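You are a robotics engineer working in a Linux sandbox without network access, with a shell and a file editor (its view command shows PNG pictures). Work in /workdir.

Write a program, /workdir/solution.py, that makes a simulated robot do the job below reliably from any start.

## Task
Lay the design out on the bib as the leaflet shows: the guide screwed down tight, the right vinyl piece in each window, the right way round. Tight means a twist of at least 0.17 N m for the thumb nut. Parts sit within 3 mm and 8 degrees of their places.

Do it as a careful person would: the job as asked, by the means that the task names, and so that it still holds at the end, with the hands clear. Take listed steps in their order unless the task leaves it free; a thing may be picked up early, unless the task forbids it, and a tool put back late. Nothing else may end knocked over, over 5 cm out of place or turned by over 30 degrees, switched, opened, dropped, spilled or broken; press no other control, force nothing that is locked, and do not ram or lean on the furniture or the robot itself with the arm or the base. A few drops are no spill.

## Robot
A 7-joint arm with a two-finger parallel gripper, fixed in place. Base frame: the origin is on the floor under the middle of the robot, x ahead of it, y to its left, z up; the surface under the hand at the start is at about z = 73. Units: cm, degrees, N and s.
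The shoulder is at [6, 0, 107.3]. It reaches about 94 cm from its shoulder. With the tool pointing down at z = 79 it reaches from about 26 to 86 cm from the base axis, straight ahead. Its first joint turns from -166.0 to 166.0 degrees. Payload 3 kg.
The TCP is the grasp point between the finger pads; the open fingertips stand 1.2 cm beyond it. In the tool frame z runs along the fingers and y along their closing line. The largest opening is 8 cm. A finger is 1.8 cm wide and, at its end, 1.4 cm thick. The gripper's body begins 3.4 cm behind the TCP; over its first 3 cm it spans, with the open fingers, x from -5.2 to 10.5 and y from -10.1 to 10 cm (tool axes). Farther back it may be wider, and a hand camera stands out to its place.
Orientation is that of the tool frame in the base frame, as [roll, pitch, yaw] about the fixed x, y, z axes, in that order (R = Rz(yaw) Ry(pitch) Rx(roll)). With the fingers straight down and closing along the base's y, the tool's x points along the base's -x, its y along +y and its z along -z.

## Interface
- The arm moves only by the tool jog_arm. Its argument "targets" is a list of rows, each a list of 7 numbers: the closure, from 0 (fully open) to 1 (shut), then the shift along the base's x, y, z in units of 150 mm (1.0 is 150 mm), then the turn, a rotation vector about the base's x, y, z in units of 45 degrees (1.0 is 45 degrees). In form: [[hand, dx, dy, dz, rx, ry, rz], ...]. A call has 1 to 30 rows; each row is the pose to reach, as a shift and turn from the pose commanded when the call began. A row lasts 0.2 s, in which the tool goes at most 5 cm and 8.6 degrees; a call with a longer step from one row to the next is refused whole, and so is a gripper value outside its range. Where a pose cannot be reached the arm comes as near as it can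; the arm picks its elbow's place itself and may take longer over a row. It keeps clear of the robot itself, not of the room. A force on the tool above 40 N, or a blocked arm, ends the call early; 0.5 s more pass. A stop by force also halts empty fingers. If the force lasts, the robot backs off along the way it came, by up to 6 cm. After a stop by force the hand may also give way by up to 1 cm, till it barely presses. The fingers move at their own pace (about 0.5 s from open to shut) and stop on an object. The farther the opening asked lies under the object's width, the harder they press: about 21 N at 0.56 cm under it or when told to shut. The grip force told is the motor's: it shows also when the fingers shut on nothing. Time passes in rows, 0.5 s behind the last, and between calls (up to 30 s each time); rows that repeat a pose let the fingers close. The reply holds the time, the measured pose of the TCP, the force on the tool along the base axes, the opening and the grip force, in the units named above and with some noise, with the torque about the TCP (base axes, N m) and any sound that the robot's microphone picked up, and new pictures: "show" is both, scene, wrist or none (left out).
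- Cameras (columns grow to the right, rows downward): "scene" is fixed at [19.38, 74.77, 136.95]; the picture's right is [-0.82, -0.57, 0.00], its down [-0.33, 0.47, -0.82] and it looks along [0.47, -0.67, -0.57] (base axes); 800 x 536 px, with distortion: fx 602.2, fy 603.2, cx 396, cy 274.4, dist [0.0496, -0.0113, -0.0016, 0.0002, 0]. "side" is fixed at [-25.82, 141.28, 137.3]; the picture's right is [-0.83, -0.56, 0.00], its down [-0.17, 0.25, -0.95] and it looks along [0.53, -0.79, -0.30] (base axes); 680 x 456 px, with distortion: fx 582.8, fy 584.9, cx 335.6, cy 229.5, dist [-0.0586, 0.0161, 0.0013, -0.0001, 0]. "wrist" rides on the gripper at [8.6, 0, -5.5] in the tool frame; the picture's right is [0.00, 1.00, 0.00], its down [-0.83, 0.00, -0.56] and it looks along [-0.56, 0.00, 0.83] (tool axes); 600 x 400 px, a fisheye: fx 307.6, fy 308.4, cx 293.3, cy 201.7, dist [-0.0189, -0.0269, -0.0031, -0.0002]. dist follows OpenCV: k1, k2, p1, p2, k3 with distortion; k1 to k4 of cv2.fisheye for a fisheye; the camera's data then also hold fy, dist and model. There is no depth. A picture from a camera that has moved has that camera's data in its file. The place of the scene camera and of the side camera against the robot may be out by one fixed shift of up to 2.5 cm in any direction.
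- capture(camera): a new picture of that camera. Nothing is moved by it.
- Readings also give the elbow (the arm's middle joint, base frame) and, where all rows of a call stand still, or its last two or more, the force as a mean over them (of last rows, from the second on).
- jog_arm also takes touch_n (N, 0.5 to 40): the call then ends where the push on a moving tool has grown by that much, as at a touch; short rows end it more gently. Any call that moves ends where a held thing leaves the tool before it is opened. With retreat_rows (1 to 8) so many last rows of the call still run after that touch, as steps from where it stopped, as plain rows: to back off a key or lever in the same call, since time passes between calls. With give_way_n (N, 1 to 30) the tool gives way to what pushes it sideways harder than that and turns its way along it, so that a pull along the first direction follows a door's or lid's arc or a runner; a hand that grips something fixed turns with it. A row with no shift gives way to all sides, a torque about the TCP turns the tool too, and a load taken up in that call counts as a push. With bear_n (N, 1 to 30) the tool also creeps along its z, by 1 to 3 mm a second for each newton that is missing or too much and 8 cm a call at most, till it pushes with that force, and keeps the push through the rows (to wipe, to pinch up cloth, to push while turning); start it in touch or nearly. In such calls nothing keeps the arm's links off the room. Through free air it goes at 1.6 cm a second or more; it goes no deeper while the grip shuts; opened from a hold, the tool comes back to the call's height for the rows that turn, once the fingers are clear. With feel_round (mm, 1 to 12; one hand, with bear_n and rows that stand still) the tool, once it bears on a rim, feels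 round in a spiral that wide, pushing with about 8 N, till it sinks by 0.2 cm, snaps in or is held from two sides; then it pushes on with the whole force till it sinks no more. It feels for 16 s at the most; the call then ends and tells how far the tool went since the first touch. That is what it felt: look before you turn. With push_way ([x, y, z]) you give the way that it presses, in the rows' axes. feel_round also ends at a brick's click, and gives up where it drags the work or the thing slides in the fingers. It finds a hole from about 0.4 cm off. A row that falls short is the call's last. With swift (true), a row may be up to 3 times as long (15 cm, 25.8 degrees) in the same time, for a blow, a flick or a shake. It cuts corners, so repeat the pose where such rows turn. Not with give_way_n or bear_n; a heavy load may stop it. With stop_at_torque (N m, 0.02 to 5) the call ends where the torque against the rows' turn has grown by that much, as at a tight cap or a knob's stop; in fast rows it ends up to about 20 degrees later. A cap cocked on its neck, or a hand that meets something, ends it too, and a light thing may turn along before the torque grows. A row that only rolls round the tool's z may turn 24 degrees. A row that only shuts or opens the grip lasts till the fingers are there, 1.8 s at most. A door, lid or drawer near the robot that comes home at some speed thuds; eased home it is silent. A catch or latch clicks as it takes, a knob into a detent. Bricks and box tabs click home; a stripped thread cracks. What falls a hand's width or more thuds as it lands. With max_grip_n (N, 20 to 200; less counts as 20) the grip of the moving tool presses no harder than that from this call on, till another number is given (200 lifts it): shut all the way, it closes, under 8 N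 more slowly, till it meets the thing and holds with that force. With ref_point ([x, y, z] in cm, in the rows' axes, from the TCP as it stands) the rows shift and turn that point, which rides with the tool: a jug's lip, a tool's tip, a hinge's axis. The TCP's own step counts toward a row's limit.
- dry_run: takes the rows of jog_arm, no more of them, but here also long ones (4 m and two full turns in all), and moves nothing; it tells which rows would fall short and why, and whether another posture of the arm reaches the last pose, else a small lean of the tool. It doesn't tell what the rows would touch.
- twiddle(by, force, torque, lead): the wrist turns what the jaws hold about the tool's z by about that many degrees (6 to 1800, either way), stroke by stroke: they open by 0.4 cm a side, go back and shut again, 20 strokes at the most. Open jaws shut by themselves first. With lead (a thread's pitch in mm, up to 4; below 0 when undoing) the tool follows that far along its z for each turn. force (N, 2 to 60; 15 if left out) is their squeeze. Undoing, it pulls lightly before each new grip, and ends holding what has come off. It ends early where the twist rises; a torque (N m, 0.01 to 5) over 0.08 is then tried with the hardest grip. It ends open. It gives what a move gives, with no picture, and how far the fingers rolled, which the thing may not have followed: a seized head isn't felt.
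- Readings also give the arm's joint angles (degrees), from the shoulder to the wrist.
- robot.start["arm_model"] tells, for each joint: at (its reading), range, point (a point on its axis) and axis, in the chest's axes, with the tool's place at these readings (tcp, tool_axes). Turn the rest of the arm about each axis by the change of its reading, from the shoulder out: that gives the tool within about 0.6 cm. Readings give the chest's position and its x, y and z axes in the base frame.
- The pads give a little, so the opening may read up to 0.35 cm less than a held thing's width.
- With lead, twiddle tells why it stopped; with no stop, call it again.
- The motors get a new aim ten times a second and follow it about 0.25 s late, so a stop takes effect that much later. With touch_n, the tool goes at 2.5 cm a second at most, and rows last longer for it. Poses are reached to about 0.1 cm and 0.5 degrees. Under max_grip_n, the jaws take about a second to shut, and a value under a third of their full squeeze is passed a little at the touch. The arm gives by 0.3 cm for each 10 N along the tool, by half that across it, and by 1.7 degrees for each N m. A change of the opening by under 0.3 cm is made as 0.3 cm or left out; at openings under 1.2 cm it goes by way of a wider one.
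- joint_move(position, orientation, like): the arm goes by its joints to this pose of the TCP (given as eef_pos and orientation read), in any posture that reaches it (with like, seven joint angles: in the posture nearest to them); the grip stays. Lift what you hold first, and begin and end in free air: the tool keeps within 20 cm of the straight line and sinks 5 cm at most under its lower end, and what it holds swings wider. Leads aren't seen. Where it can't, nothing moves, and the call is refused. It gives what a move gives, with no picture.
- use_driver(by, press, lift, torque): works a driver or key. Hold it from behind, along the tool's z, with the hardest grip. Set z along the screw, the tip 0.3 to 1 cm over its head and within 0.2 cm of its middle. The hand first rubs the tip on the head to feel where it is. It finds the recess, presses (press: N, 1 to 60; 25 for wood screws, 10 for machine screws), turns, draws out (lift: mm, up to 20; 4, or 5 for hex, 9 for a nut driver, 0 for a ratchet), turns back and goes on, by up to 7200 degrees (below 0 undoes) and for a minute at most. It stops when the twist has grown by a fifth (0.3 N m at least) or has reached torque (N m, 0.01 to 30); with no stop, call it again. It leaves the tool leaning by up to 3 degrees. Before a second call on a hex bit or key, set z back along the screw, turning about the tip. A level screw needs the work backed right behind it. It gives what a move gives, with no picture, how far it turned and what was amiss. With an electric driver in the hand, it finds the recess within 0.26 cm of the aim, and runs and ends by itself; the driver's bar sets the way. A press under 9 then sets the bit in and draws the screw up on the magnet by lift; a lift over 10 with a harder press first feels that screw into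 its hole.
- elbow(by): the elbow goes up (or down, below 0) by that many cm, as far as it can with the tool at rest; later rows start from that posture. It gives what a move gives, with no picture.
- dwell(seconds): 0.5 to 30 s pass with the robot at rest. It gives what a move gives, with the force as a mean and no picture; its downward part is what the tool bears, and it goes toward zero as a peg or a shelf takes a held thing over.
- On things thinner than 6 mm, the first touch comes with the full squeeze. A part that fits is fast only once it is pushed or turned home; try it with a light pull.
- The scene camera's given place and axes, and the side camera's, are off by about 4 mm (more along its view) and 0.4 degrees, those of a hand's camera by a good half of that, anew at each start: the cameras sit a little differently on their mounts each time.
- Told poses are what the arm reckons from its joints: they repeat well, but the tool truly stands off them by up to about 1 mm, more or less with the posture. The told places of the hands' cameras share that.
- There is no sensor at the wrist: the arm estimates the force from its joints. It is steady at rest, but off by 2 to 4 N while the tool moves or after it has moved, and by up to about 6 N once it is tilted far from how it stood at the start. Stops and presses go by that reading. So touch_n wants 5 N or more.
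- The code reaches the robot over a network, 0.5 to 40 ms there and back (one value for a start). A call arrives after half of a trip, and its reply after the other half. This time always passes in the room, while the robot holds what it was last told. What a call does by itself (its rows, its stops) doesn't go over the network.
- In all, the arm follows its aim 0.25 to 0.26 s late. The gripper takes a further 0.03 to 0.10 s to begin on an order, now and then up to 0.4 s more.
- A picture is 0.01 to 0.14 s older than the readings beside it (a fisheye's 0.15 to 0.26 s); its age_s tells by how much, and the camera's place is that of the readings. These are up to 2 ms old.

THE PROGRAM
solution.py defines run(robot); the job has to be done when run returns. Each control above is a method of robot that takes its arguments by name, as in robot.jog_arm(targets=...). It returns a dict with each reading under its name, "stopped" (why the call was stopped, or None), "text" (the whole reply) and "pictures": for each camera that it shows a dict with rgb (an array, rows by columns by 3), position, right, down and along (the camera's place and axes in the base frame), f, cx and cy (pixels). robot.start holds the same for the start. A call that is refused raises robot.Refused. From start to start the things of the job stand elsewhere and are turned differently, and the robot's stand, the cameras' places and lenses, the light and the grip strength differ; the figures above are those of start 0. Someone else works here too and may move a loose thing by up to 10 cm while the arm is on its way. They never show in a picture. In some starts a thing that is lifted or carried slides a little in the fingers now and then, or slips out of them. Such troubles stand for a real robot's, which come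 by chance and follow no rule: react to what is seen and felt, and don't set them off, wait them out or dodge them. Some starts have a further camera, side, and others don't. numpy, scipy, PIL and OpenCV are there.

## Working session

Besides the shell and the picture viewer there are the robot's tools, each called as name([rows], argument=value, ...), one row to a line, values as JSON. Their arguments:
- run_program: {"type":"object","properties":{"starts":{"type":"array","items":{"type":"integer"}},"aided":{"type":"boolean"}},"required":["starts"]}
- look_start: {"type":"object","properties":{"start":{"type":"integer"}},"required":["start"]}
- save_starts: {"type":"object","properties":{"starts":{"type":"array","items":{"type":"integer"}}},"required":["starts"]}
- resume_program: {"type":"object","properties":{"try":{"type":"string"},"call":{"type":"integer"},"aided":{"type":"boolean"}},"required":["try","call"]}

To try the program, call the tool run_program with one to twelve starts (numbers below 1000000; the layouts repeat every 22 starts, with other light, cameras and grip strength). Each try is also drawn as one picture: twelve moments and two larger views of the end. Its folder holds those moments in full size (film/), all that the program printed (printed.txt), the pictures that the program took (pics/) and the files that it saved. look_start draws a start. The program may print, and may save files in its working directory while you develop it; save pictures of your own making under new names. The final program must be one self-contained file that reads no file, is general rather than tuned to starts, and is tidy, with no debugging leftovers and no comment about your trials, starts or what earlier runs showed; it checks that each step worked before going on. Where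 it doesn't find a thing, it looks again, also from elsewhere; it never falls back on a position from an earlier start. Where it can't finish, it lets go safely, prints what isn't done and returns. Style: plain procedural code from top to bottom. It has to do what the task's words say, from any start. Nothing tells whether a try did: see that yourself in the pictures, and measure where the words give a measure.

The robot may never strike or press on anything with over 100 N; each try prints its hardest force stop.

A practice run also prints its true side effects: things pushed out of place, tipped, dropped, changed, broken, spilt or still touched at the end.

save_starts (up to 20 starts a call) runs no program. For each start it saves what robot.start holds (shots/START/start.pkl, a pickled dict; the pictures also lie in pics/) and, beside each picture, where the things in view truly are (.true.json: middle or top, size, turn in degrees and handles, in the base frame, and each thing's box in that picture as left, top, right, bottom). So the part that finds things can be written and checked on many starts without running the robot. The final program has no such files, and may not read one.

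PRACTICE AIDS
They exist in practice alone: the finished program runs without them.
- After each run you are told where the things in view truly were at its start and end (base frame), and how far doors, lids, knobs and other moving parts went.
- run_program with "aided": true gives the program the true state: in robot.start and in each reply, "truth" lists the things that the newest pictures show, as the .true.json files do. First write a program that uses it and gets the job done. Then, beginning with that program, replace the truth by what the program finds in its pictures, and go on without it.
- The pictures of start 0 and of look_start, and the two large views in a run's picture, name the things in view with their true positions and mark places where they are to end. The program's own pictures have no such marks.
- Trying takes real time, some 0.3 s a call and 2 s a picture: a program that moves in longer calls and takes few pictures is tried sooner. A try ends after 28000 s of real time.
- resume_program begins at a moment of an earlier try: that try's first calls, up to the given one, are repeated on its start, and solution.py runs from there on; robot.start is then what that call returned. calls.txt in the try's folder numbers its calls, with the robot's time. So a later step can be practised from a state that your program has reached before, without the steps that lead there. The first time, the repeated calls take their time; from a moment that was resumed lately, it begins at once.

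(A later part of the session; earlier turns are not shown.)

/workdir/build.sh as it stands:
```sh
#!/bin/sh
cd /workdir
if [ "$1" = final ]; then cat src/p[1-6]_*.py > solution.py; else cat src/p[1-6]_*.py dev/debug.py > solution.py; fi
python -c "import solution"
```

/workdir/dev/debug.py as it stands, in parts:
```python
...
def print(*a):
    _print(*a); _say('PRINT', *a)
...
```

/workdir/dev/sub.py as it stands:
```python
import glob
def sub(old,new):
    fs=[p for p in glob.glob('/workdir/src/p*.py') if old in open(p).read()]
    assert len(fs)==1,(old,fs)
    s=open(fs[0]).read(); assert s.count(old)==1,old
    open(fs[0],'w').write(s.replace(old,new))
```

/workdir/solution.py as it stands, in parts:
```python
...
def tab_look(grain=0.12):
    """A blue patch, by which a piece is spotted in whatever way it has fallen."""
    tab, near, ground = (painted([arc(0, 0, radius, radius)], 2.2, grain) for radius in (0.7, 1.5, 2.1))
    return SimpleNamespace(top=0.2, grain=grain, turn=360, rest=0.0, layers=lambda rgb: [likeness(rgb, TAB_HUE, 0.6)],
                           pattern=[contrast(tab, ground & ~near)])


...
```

```bash
cd /workdir && python - <<'E'
import sys; sys.path.insert(0,'dev')
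from sub import sub
sub('''def tab_look(grain=0.12):
''','''def tab_look(grain=0.12):
    """A blue patch, by which a piece is spotted in whatever way it has fallen."""
''')
E
./build.sh final && awk 'length>120{print FILENAME": "FNR}' solution.py; python - <<'E'
import ast,re
s=open('solution.py').read()
t=ast.parse(s)
names=set()
for n in t.body:
    if isinstance(n,(ast.FunctionDef,ast.ClassDef)): names.add(n.name)
    elif isinstance(n,ast.Assign):
        for x in n.targets:
            names|={y.id for y in ast.walk(x) if isinstance(y,ast.Name)}
    elif isinstance(n,(ast.Import,ast.ImportFrom)):
        names|={a.asname or a.name for a in n.names}
print('unused:',[n for n in sorted(names) if len(re.findall(r'\b'+re.escape(n)+r'\b',s))<2])
print('leftovers:',re.findall(r'truth|open\(|pickle|_say|development|_CASE',s))
E
diff final_070.py solution.py; cp solution.py final_082.py; cp -r src src_bak_082; md5sum solution.py
```

```text
unused: []
leftovers: []
39a40,43
> class Missing(Trouble):
>     """A search that did not find its thing."""
> 
> 
244a249,251
> # The ways it can stand with its film upright, on its tab or on a side edge, against the ground under the tab.
> EDGE_LIES = [pose(UP * height, rotation(UP * yaw) @ rotation((roll, 0, 0)) @ rotation(UP * spin)) @ pose(-TAB.mean(0))
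>              for height, roll, spin in ((0.1, -93, 0), (1.1, -107, 90), (1.1, -107, -90)) for yaw in range(0, 360, 30)]
504a512,518
> def tab_look(grain=0.12):
>     """A blue patch, by which a piece is spotted in whatever way it has fallen."""
>     tab, near, ground = (painted([arc(0, 0, radius, radius)], 2.2, grain) for radius in (0.7, 1.5, 2.1))
>     return SimpleNamespace(top=0.2, grain=grain, turn=360, rest=0.0, layers=lambda rgb: [likeness(rgb, TAB_HUE, 0.6)],
>                            pattern=[contrast(tab, ground & ~near)])
> 
> 
520c534,535
< LOOKS = {'guide': guide_look(), 'jig': jig_look(), 'nut': nut_look(), **{name: piece_look(name) for name in GLYPHS}}
---
> LOOKS = {'guide': guide_look(), 'jig': jig_look(), 'nut': nut_look(), 'tab': tab_look(),
>          **{name: piece_look(name) for name in GLYPHS}}
803c818,834
<     raise Trouble(f'the {name} is nowhere to be seen')
---
>     raise Missing(f'the {name} is nowhere to be seen')
> 
> 
> def find_on_edge(job, name):
>     """Looks from all round for a piece with its film upright, where it was last or, on later attempts, beside that."""
>     aside = rotation(UP * 60 * job.attempt) @ (7, 0, 0) * (job.attempt > 1)
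>     for place in job.last_seen.get(name, []):
>         shots = [look_at(job, place + aside, 18, wind + 15 * job.attempt, 8) for wind in (-120, -30, 60, 150)]
>         found, tabs = [match for view, _ in shots for match in candidates(job, 'tab', view, place + aside, 9)], []
>         for _, tab in sorted(found, key=lambda match: -match[0]):
>             if all(apart(tab, old) > 1 for old in tabs):
>                 tabs.append(tab)
>                 piece, share = max((fit(LOOKS[name].outline, tab @ lie, shots, (0.7, 0.7, 0.7, 6, 6, 15),
>                                         (12, 8, 5, 3, 2, 2)) for lie in EDGE_LIES), key=lambda trial: trial[1])
>                 if share > 0.6:
>                     return piece
>     raise Missing(f'the {name} is nowhere to be seen')
992c1023
<     """With a thing in the fingers: looks over the desk near the robot and gives the middle of its barest patch."""
---
>     """Looks over the desk near the robot and gives the middle of its barest patch."""
994,995c1025,1027
<     look_at(job, middle, 36, pitch=0)
<     shot = check_hold(job)
---
>     shot = look_at(job, middle, 36, pitch=0)
>     if job.held:
>         shot = check_hold(job)
1008a1041,1067
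> def lay_flat(job, name):
>     """Takes a fallen piece that stands on edge by its film, sets it down on bare desk and tips it over flat."""
>     place, piece = bare_place(job), find_on_edge(job, name)
>     grasps = [pose(piece[:3, 3] + 0.6 * UP, hand(heading(piece[:3, 2]) + turn, pitch)) @ pose(-FINGERTIPS[1])
>               for turn, pitch in product((90, 270), range(-30, 31, 10))]
>     grasp = min(grasps, key=lambda grasp: strain(job, grasp) + slope(grasp) / 5)
>     if strain(job, grasp) == np.inf:
>         raise Trouble(f'the {name} is out of reach')
>     jaws(job, 2)
>     travel(job, shifted(grasp, UP * 3.5))
>     if not creep(job, grasp, touch_n=7):
>         jaws(job, 0)
>     if job.reading['grip_width'] > 0.2:
>         jaws(job, 2)
>         raise Trouble(f'the fingers met something beside the {name}')
>     job.held, job.source, job.in_hand = name, job.tool, inverse(job.tool) @ piece
>     turn = rotation(UP * (heading(outward(place)) + WIND_MIDDLE - heading(-grasp[:3, 0])))
>     target = pose(place, turn @ piece[:3, :3])
>     target = shifted(target, UP * (DESK + 0.2 - carried(target, LOOKS[name].body)[:, 2].min()))
>     travel(job, shifted(holding(job, target), UP * 2))
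>     creep(job, holding(job, target), touch_n=6)
>     job.held, job.last_seen[name] = None, [place, piece[:3, 3]]
>     jaws(job, 1.2)
>     creep(job, shifted(job.aim, (-3, -3, 0) * target[:3, 2]))
>     creep(job, shifted(job.aim, UP * 2.5))
> 
> 
1192c1251,1255
<     pick_up(job, name, window(job, name))
---
>     try:
>         pick_up(job, name, window(job, name))
>     except Missing:
>         lay_flat(job, name)
>         pick_up(job, name, window(job, name))
86003c290a849339ba91b0f77032ab6c  solution.py
```

run_program(starts=[6611,6612,6613,6614,6615,6616,6617,6618,6619,6620,6621])

```text
start 6611: the program ran to its end; ended at 1319 s after 529 calls; force stops 0; side effects: none; picture: runs/082_start6611/film.png
truly, at the start (base frame, cm): pressing jig middle [71.0, 13.4, 75.0], turned -90.0 degrees; vinyl letter middle [59.7, -23.8, 74.5], turned -118.0 degrees; vinyl letter middle [44.9, -8.4, 74.0], turned 97.0 degrees; vinyl heart motif middle [66.4, -10.8, 74.5], turned -80.0 degrees; vinyl letter middle [66.4, -18.0, 74.5], turned -94.0 degrees; vinyl letter middle [74.9, -16.3, 74.5], turned -38.0 degrees; vinyl diamond motif middle [82.8, -15.4, 74.5], turned 21.0 degrees; vinyl letter middle [81.8, -27.4, 74.5], turned -15.0 degrees; vinyl flower motif middle [82.0, -8.9, 74.5], turned 110.0 degrees; placement guide middle [68.9, 50.4, 75.0], turned 178.0 degrees; thumb nut middle [66.3, 38.7, 74.2], turned -155.0 degrees; thumb nut middle [74.8, 37.0, 74.2], turned -175.0 degrees; guide tray middle [68.8, 47.3, 73.6], turned -92.0 degrees
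truly, at the end (base frame, cm): pressing jig middle [70.9, 13.3, 75.0], turned -90.0 degrees; vinyl letter middle [74.1, 9.7, 76.4], turned -89.0 degrees; vinyl letter middle [74.1, 16.9, 76.4], turned -90.0 degrees; vinyl heart motif middle [67.9, 13.3, 76.4], turned -90.0 degrees; vinyl letter middle [74.2, 6.2, 76.4], turned -89.0 degrees; vinyl letter middle [74.0, 20.5, 76.4], turned -90.0 degrees; vinyl diamond motif middle [69.1, 9.6, 76.4], turned -89.0 degrees; vinyl letter middle [74.1, 13.3, 76.4], turned -89.0 degrees; vinyl flower motif middle [69.1, 16.9, 76.4], turned -90.0 degrees; placement guide middle [72.3, 13.3, 76.9], turned -90.0 degrees; thumb nut middle [66.5, 3.1, 76.5], turned -162.0 degrees; thumb nut middle [66.3, 23.5, 76.5], turned 166.0 degrees; vinyl star motif middle [59.2, -18.0, 74.5], turned -98.0 degrees; transfer tray middle [70.0, -18.0, 73.6], turned -90.0 degrees
Done.

start 6612: the program ran to its end; ended at 1313 s after 529 calls; force stops 0; side effects: none; picture: runs/082_start6612/film.png
truly, at the start (base frame, cm): pressing jig middle [61.8, 0.2, 75.0], turned -172.0 degrees; vinyl letter middle [49.3, -33.3, 74.0], turned -114.0 degrees; vinyl letter middle [57.4, -26.4, 74.5], turned -73.0 degrees; vinyl heart motif middle [67.6, -26.8, 74.5], turned -94.0 degrees; vinyl letter middle [64.9, -35.2, 74.5], turned 4.0 degrees; vinyl letter middle [79.0, -31.7, 74.5], turned 46.0 degrees; vinyl diamond motif middle [80.4, -25.4, 74.5], turned 79.0 degrees; vinyl letter middle [72.7, -41.9, 74.5], turned 52.0 degrees; vinyl flower motif middle [80.6, -39.5, 74.5], turned -111.0 degrees; placement guide middle [70.0, 35.1, 75.0], turned -180.0 degrees; thumb nut middle [68.0, 23.5, 74.2], turned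 117.0 degrees; thumb nut middle [81.4, 22.3, 74.2], turned 28.0 degrees; vinyl star motif middle [59.2, -33.0, 74.5], turned -98.0 degrees; vinyl ring motif middle [66.4, -40.2, 74.5], turned -85.0 degrees
truly, at the end (base frame, cm): pressing jig middle [61.8, 0.3, 75.0], turned -172.0 degrees; vinyl letter middle [58.7, -3.4, 76.4], turned -173.0 degrees; vinyl letter middle [65.7, -2.4, 76.4], turned -172.0 degrees; vinyl heart motif middle [61.4, 3.3, 76.4], turned -172.0 degrees; vinyl letter middle [55.0, -3.9, 76.4], turned -172.0 degrees; vinyl letter middle [69.4, -2.0, 76.4], turned -172.0 degrees; vinyl diamond motif middle [58.0, 1.5, 76.4], turned -173.0 degrees; vinyl letter middle [62.2, -2.9, 76.4], turned -173.0 degrees; vinyl flower motif middle [65.2, 2.5, 76.4], turned -172.0 degrees; placement guide middle [62.0, -1.1, 76.9], turned -172.0 degrees; thumb nut middle [71.3, 6.1, 76.5], turned 87.0 degrees; thumb nut middle [51.1, 3.4, 76.5], turned 50.0 degrees; vinyl star motif middle [59.2, -33.0, 74.5], turned -98.0 degrees; transfer tray middle [70.0, -33.0, 73.6], turned -90.0 degrees
Done.

start 6613: the program ran to its end; ended at 1356 s after 555 calls; force stops 0; side effects: none; picture: runs/082_start6613/film.png
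truly, at the start (base frame, cm): pressing jig middle [65.9, 5.5, 75.0], turned 171.0 degrees; vinyl letter middle [43.3, -27.4, 74.0], turned -140.0 degrees; vinyl letter middle [57.8, -37.4, 74.5], turned -116.0 degrees; vinyl heart motif middle [67.7, -29.4, 74.5], turned 172.0 degrees; vinyl letter middle [82.3, -30.7, 74.5], turned -9.0 degrees; vinyl letter middle [64.6, -20.5, 74.5], turned 156.0 degrees; vinyl diamond motif middle [73.3, -23.3, 74.5], turned -83.0 degrees; vinyl letter middle [75.3, -36.3, 74.5], turned 35.0 degrees; vinyl flower motif middle [80.5, -22.8, 74.5], turned 26.0 degrees; placement guide middle [71.3, 42.8, 75.0], turned 179.0 degrees; thumb nut middle [66.0, 30.6, 74.2], turned 89.0 degrees; thumb nut middle [81.7, 31.3, 74.2], turned -117.0 degrees; guide tray middle [71.2, 39.7, 73.6], turned -91.0 degrees
truly, at the end (base frame, cm): pressing jig middle [65.9, 5.5, 75.0], turned 171.0 degrees; vinyl letter middle [61.9, 2.9, 76.4], turned 171.0 degrees; vinyl letter middle [69.0, 1.7, 76.4], turned 171.0 degrees; vinyl heart motif middle [66.4, 8.5, 76.4], turned 171.0 degrees; vinyl letter middle [58.3, 3.5, 76.4], turned 171.0 degrees; vinyl letter middle [72.6, 1.2, 76.4], turned 171.0 degrees; vinyl diamond motif middle [62.6, 7.9, 76.4], turned 171.0 degrees; vinyl letter middle [65.3, 2.3, 76.4], turned 171.0 degrees; vinyl flower motif middle [69.7, 6.8, 76.4], turned 171.0 degrees; placement guide middle [65.7, 4.1, 76.9], turned 171.0 degrees; thumb nut middle [56.5, 11.5, 76.5], turned 70.0 degrees; thumb nut middle [76.6, 8.4, 76.5], turned -98.0 degrees; vinyl star motif middle [59.2, -28.0, 74.5], turned -98.0 degrees
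Mishap: the L is no longer where it was.
Done.

start 6614: the program ran to its end; ended at 1310 s after 531 calls; force stops 0; side effects: none; picture: runs/082_start6614/film.png
truly, at the start (base frame, cm): pressing jig middle [58.7, 0.3, 75.0], turned -12.0 degrees; vinyl letter middle [49.6, -20.7, 74.0], turned 33.0 degrees; vinyl letter middle [49.2, -32.2, 74.0], turned 7.0 degrees; vinyl heart motif middle [69.1, -18.3, 74.5], turned -19.0 degrees; vinyl letter middle [66.4, -28.0, 74.5], turned -94.0 degrees; vinyl letter middle [78.5, -22.0, 74.5], turned -55.0 degrees; vinyl diamond motif middle [73.6, -28.0, 74.5], turned -87.0 degrees; vinyl letter middle [75.9, -37.8, 74.5], turned 69.0 degrees; vinyl flower motif middle [82.7, -35.8, 74.5], turned 83.0 degrees; placement guide middle [69.3, 42.6, 75.0], turned 177.0 degrees; thumb nut middle [56.0, 22.1, 73.7], turned 152.0 degrees; thumb nut middle [73.8, 30.1, 74.2], turned 87.0 degrees; vinyl star motif middle [59.2, -28.0, 74.5], turned -98.0 degrees; transfer tray middle [70.0, -28.0, 73.6], turned -90.0 degrees; vinyl ring motif middle [66.4, -35.2, 74.5], turned -85.0 degrees
truly, at the end (base frame, cm): pressing jig middle [58.6, 0.4, 75.0], turned -12.0 degrees; vinyl letter middle [62.8, 2.8, 76.4], turned -12.0 degrees; vinyl letter middle [55.8, 4.3, 76.4], turned -12.0 degrees; vinyl heart motif middle [58.0, -2.6, 76.4], turned -12.0 degrees; vinyl letter middle [66.3, 2.1, 76.4], turned -12.0 degrees; vinyl letter middle [52.2, 5.1, 76.4], turned -12.0 degrees; vinyl diamond motif middle [61.7, -2.0, 76.4], turned -12.0 degrees; vinyl letter middle [59.4, 3.5, 76.4], turned -12.0 degrees; vinyl flower motif middle [54.7, -0.6, 76.4], turned -12.0 degrees; placement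 guide middle [58.9, 1.8, 76.9], turned -12.0 degrees; thumb nut middle [67.7, -6.1, 76.5], turned 112.0 degrees; thumb nut middle [47.7, -1.9, 76.5], turned 35.0 degrees; vinyl star motif middle [59.2, -28.0, 74.5], turned -98.0 degrees; transfer tray middle [70.0, -28.0, 73.6], turned -90.0 degrees
Done.

start 6615: the program ran to its end; ended at 1406 s after 556 calls; force stops 0; side effects: none; picture: runs/082_start6615/film.png
truly, at the start (base frame, cm): pressing jig middle [67.6, 9.5, 75.0], turned -91.0 degrees; vinyl letter middle [45.4, -30.0, 74.0], turned -129.0 degrees; vinyl letter middle [59.2, -30.2, 74.5], turned -87.0 degrees; vinyl heart motif middle [80.7, -28.8, 74.5], turned -126.0 degrees; vinyl letter middle [65.5, -19.4, 74.5], turned 103.0 degrees; vinyl letter middle [82.3, -17.3, 74.5], turned -134.0 degrees; vinyl diamond motif middle [72.7, -24.3, 74.5], turned 86.0 degrees; vinyl letter middle [73.6, -30.2, 74.5], turned -80.0 degrees; vinyl flower motif middle [74.7, -13.7, 74.5], turned 131.0 degrees; placement guide middle [68.0, 44.4, 75.0], turned -2.0 degrees; thumb nut middle [63.3, 34.0, 74.2], turned 88.0 degrees; thumb nut middle [69.7, 32.6, 74.2], turned 174.0 degrees; vinyl star motif middle [59.2, -23.0, 74.5], turned -98.0 degrees; transfer tray middle [70.0, -23.0, 73.6], turned -90.0 degrees
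truly, at the end (base frame, cm): pressing jig middle [67.5, 9.4, 75.0], turned -91.0 degrees; vinyl letter middle [70.7, 5.7, 76.4], turned -91.0 degrees; vinyl letter middle [70.9, 12.9, 76.4], turned -92.0 degrees; vinyl heart motif middle [64.5, 9.5, 76.4], turned -91.0 degrees; vinyl letter middle [70.7, 2.1, 76.4], turned -91.0 degrees; vinyl letter middle [71.0, 16.5, 76.4], turned -91.0 degrees; vinyl diamond motif middle [65.7, 5.8, 76.4], turned -92.0 degrees; vinyl letter middle [70.8, 9.3, 76.4], turned -91.0 degrees; vinyl flower motif middle [65.8, 13.1, 76.4], turned -91.0 degrees; placement guide middle [69.0, 9.4, 76.9], turned -91.0 degrees; thumb nut middle [62.8, -0.7, 76.5], turned 43.0 degrees; thumb nut middle [63.3, 19.7, 76.5], turned 146.0 degrees; vinyl star motif middle [59.2, -23.0, 74.5], turned -98.0 degrees
Mishap: the guide is no longer where it was.
Mishap: the diamond is no longer where it was.
Done.

start 6616: the program ran to its end; ended at 1390 s after 556 calls; force stops 0; side effects: none; picture: runs/082_start6616/film.png
truly, at the start (base frame, cm): pressing jig middle [66.9, 14.3, 75.0], turned -98.0 degrees; vinyl letter middle [47.7, -17.6, 74.0], turned 173.0 degrees; vinyl letter middle [59.2, -25.2, 74.5], turned -87.0 degrees; vinyl heart motif middle [63.5, -11.0, 74.5], turned -164.0 degrees; vinyl letter middle [66.4, -18.0, 74.5], turned -94.0 degrees; vinyl letter middle [81.0, -23.4, 74.5], turned -42.0 degrees; vinyl diamond motif middle [76.8, -10.9, 74.5], turned -156.0 degrees; vinyl letter middle [73.6, -25.2, 74.5], turned -80.0 degrees; vinyl flower motif middle [73.8, -18.5, 74.5], turned 38.0 degrees; placement guide middle [71.8, 52.9, 75.0], turned -179.0 degrees; thumb nut middle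 [61.3, 39.1, 74.2], turned 56.0 degrees; thumb nut middle [74.8, 39.8, 74.2], turned 179.0 degrees; vinyl star motif middle [59.2, -18.0, 74.5], turned -98.0 degrees
truly, at the end (base frame, cm): pressing jig middle [66.9, 14.3, 75.0], turned -98.0 degrees; vinyl letter middle [69.5, 10.2, 76.4], turned -98.0 degrees; vinyl letter middle [70.5, 17.3, 76.4], turned -98.0 degrees; vinyl heart motif middle [63.8, 14.7, 76.4], turned -98.0 degrees; vinyl letter middle [68.9, 6.6, 76.4], turned -98.0 degrees; vinyl letter middle [71.1, 20.9, 76.4], turned -98.0 degrees; vinyl diamond motif middle [64.5, 10.9, 76.4], turned -98.0 degrees; vinyl letter middle [70.0, 13.7, 76.4], turned -98.0 degrees; vinyl flower motif middle [65.5, 18.0, 76.4], turned -98.0 degrees; placement guide middle [68.2, 14.0, 76.9], turned -98.0 degrees; thumb nut middle [61.0, 4.8, 76.5], turned 2.0 degrees; thumb nut middle [63.8, 25.0, 76.5], turned 172.0 degrees; vinyl star motif middle [59.2, -18.0, 74.5], turned -98.0 degrees
Mishap: the fingers met something beside the guide.
Done.

start 6617: the program ran to its end; ended at 1375 s after 550 calls; force stops 0; side effects: none; picture: runs/082_start6617/film.png
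truly, at the start (base frame, cm): pressing jig middle [67.3, 7.9, 75.0], turned -177.0 degrees; vinyl letter middle [48.9, -15.6, 74.0], turned -66.0 degrees; vinyl letter middle [58.0, -32.8, 74.5], turned -43.0 degrees; vinyl heart motif middle [67.3, -20.4, 74.5], turned 88.0 degrees; vinyl letter middle [76.9, -17.6, 74.5], turned -59.0 degrees; vinyl letter middle [83.0, -17.1, 74.5], turned -45.0 degrees; vinyl diamond motif middle [73.6, -23.0, 74.5], turned -87.0 degrees; vinyl letter middle [77.5, -28.4, 74.5], turned -165.0 degrees; vinyl flower motif middle [80.8, -23.0, 74.5], turned -94.0 degrees; placement guide middle [70.0, 45.1, 75.0], turned -180.0 degrees; thumb nut middle [66.6, 30.6, 74.2], turned 47.0 degrees; thumb nut middle [78.6, 32.2, 74.2], turned 69.0 degrees; guide tray middle [70.0, 42.0, 73.6], turned -90.0 degrees
truly, at the end (base frame, cm): pressing jig middle [67.2, 7.9, 75.0], turned -177.0 degrees; vinyl letter middle [63.9, 4.4, 76.4], turned -177.0 degrees; vinyl letter middle [71.0, 4.8, 76.4], turned -177.0 degrees; vinyl heart motif middle [67.1, 10.9, 76.4], turned -176.0 degrees; vinyl letter middle [60.3, 4.2, 76.4], turned -177.0 degrees; vinyl letter middle [74.7, 5.0, 76.4], turned -177.0 degrees; vinyl diamond motif middle [63.7, 9.5, 76.4], turned -176.0 degrees; vinyl letter middle [67.5, 4.7, 76.4], turned -177.0 degrees; vinyl flower motif middle [70.9, 9.8, 76.4], turned -177.0 degrees; placement guide middle [67.4, 6.5, 76.9], turned -177.0 degrees; thumb nut middle [56.8, 11.8, 76.5], turned 81.0 degrees; thumb nut middle [77.2, 13.0, 76.5], turned 72.0 degrees; vinyl star motif middle [59.2, -23.0, 74.5], turned -98.0 degrees; transfer tray middle [70.0, -23.0, 73.6], turned -90.0 degrees
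Mishap: the U is not in the fingers.
Done.

start 6618: the program ran to its end; ended at 1361 s after 553 calls; force stops 0; side effects: none; picture: runs/082_start6618/film.png
truly, at the start (base frame, cm): pressing jig middle [59.4, -2.4, 75.0], turned -179.0 degrees; vinyl letter middle [59.7, -27.2, 74.5], turned 23.0 degrees; vinyl letter middle [48.9, -27.9, 74.0], turned 9.0 degrees; vinyl heart motif middle [69.8, -28.1, 74.5], turned 147.0 degrees; vinyl letter middle [83.4, -40.3, 74.5], turned -19.0 degrees; vinyl letter middle [80.1, -26.8, 74.5], turned 152.0 degrees; vinyl diamond motif middle [73.7, -36.1, 74.5], turned 30.0 degrees; vinyl letter middle [73.5, -42.6, 74.5], turned 0.0 degrees; vinyl flower motif middle [65.7, -34.5, 74.5], turned 114.0 degrees; placement guide middle [69.2, 35.5, 75.0], turned 178.0 degrees; thumb nut middle [58.0, 22.5, 74.2], turned 126.0 degrees; thumb nut middle [82.9, 23.7, 74.2], turned 126.0 degrees; vinyl star motif middle [59.2, -33.0, 74.5], turned -98.0 degrees; transfer tray middle [70.0, -33.0, 73.6], turned -90.0 degrees; vinyl ring motif middle [66.4, -40.2, 74.5], turned -85.0 degrees
truly, at the end (base frame, cm): pressing jig middle [59.4, -2.3, 75.0], turned -179.0 degrees; vinyl letter middle [55.9, -5.6, 76.4], turned -179.0 degrees; vinyl letter middle [63.0, -5.5, 76.4], turned -179.0 degrees; vinyl heart motif middle [59.3, 0.7, 76.4], turned -179.0 degrees; vinyl letter middle [52.3, -5.6, 76.4], turned -179.0 degrees; vinyl letter middle [66.6, -5.4, 76.4], turned -179.0 degrees; vinyl diamond motif middle [55.7, -0.6, 76.4], turned -179.0 degrees; vinyl letter middle [59.4, -5.5, 76.4], turned -179.0 degrees; vinyl flower motif middle [62.9, -0.4, 76.4], turned -178.0 degrees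; placement guide middle [59.4, -3.7, 76.9], turned -179.0 degrees; thumb nut middle [49.1, 2.0, 76.5], turned 80.0 degrees; thumb nut middle [69.5, 2.4, 76.5], turned 150.0 degrees; vinyl star motif middle [59.2, -33.0, 74.5], turned -98.0 degrees; transfer tray middle [70.0, -33.0, 73.6], turned -90.0 degrees
Mishap: the diamond is not in the fingers.
Done.

start 6619: the program ran to its end; ended at 1315 s after 544 calls; force stops 0; side effects: none; picture: runs/082_start6619/film.png
truly, at the start (base frame, cm): pressing jig middle [67.9, 4.1, 75.0], turned -93.0 degrees; vinyl letter middle [48.8, -29.3, 74.0], turned -2.0 degrees; vinyl letter middle [57.2, -34.5, 74.5], turned 154.0 degrees; vinyl heart motif middle [79.3, -20.7, 74.5], turned -78.0 degrees; vinyl letter middle [65.2, -27.0, 74.5], turned -148.0 degrees; vinyl letter middle [72.8, -29.1, 74.5], turned 6.0 degrees; vinyl diamond motif middle [83.2, -28.1, 74.5], turned -143.0 degrees; vinyl letter middle [73.3, -18.7, 74.5], turned 128.0 degrees; vinyl flower motif middle [81.0, -35.5, 74.5], turned 141.0 degrees; placement guide middle [69.1, 41.5, 75.0], turned 179.0 degrees; thumb nut middle [65.4, 28.4, 74.2], turned 107.0 degrees; thumb nut middle [69.6, 29.2, 74.2], turned 2.0 degrees; vinyl star motif middle [59.2, -28.0, 74.5], turned -98.0 degrees
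truly, at the end (base frame, cm): pressing jig middle [67.8, 4.1, 75.0], turned -93.0 degrees; vinyl letter middle [70.8, 0.3, 76.4], turned -93.0 degrees; vinyl letter middle [71.2, 7.5, 76.4], turned -93.0 degrees; vinyl heart motif middle [64.8, 4.3, 76.4], turned -93.0 degrees; vinyl letter middle [70.6, -3.3, 76.4], turned -93.0 degrees; vinyl letter middle [71.4, 11.1, 76.4], turned -93.0 degrees; vinyl diamond motif middle [65.9, 0.6, 76.4], turned -92.0 degrees; vinyl letter middle [70.9, 4.0, 76.4], turned -93.0 degrees; vinyl flower motif middle [66.2, 7.8, 76.4], turned -93.0 degrees; placement guide middle [69.2, 4.0, 76.9], turned -93.0 degrees; thumb nut middle [62.8, -5.8, 76.5], turned 42.0 degrees; thumb nut middle [63.9, 14.6, 76.5], turned -7.0 degrees; vinyl star motif middle [59.2, -28.0, 74.5], turned -98.0 degrees
Done.

start 6620: the program ran to its end; ended at 1343 s after 551 calls; force stops 0; side effects: none; picture: runs/082_start6620/film.png
truly, at the start (base frame, cm): pressing jig middle [73.5, 0.5, 75.0], turned -89.0 degrees; vinyl letter middle [40.2, -25.7, 74.0], turned -60.0 degrees; vinyl letter middle [59.6, -27.6, 74.5], turned 175.0 degrees; vinyl heart motif middle [64.8, -26.8, 74.5], turned 177.0 degrees; vinyl letter middle [67.5, -33.3, 74.5], turned 113.0 degrees; vinyl letter middle [78.2, -22.5, 74.5], turned -87.0 degrees; vinyl diamond motif middle [74.6, -31.4, 74.5], turned 91.0 degrees; vinyl letter middle [77.9, -41.1, 74.5], turned -107.0 degrees; vinyl flower motif middle [83.6, -31.4, 74.5], turned -167.0 degrees; placement guide middle [69.0, 36.6, 75.0], turned -179.0 degrees; thumb nut middle [67.1, 24.5, 74.2], turned -121.0 degrees; thumb nut middle [78.2, 23.7, 74.2], turned 17.0 degrees
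truly, at the end (base frame, cm): pressing jig middle [73.5, 0.6, 75.0], turned -88.0 degrees; vinyl letter middle [76.8, -3.0, 76.4], turned -88.0 degrees; vinyl letter middle [76.6, 4.3, 76.4], turned -88.0 degrees; vinyl heart motif middle [70.5, 0.4, 76.4], turned -89.0 degrees; vinyl letter middle [76.9, -6.6, 76.4], turned -89.0 degrees; vinyl letter middle [76.5, 7.8, 76.4], turned -89.0 degrees; vinyl diamond motif middle [71.8, -3.1, 76.4], turned -88.0 degrees; vinyl letter middle [76.8, 0.6, 76.4], turned -88.0 degrees; vinyl flower motif middle [71.6, 4.1, 76.4], turned -88.0 degrees; placement guide middle [74.9, 0.6, 76.9], turned -88.0 degrees; thumb nut middle [68.7, 10.6, 76.5], turned 147.0 degrees; thumb nut middle [69.2, -9.8, 76.5], turned -41.0 degrees; vinyl star motif middle [59.2, -33.0, 74.5], turned -98.0 degrees
Mishap: the nut is no longer where it was.
Done.

start 6621: the program ran to its end; ended at 1346 s after 547 calls; force stops 0; side effects: none; picture: runs/082_start6621/film.png
truly, at the start (base frame, cm): pressing jig middle [67.2, 16.6, 75.0], turned -5.0 degrees; vinyl letter middle [38.0, -15.1, 74.0], turned -1.0 degrees; vinyl letter middle [59.5, -6.1, 74.5], turned -179.0 degrees; vinyl heart motif middle [80.3, -3.3, 74.5], turned 115.0 degrees; vinyl letter middle [82.4, -18.8, 74.5], turned 175.0 degrees; vinyl letter middle [73.6, -5.8, 74.5], turned -98.0 degrees; vinyl diamond motif middle [76.9, -19.2, 74.5], turned -88.0 degrees; vinyl letter middle [80.9, -9.9, 74.5], turned 137.0 degrees; vinyl flower motif middle [67.6, -14.6, 74.5], turned -175.0 degrees; placement guide middle [70.0, 55.1, 75.0], turned -180.0 degrees; thumb nut middle [55.2, 36.8, 73.7], turned -106.0 degrees; thumb nut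 middle [69.2, 44.5, 74.2], turned -178.0 degrees
truly, at the end (base frame, cm): pressing jig middle [67.1, 16.6, 75.0], turned -5.0 degrees; vinyl letter middle [70.9, 19.4, 76.4], turned -5.0 degrees; vinyl letter middle [63.7, 20.0, 76.4], turned -5.0 degrees; vinyl heart motif middle [66.8, 13.6, 76.4], turned -5.0 degrees; vinyl letter middle [74.6, 19.2, 76.4], turned -5.0 degrees; vinyl letter middle [60.2, 20.4, 76.4], turned -5.0 degrees; vinyl diamond motif middle [70.6, 14.5, 76.4], turned -5.0 degrees; vinyl letter middle [67.5, 19.8, 76.4], turned -5.0 degrees; vinyl flower motif middle [63.4, 15.1, 76.4], turned -5.0 degrees; placement guide middle [67.2, 18.0, 76.9], turned -5.0 degrees; thumb nut middle [56.6, 13.0, 76.5], turned -118.0 degrees; thumb nut middle [76.9, 11.2, 76.5], turned 174.0 degrees; vinyl star motif middle [59.2, -13.0, 74.5], turned -98.0 degrees; transfer tray middle [70.0, -13.0, 73.6], turned -90.0 degrees
Mishap: the fingers met something beside the guide.
Done.
```

```bash
cd /workdir && md5sum solution.py final_082.py
```

```text
86003c290a849339ba91b0f77032ab6c  solution.py
86003c290a849339ba91b0f77032ab6c  final_082.py
```

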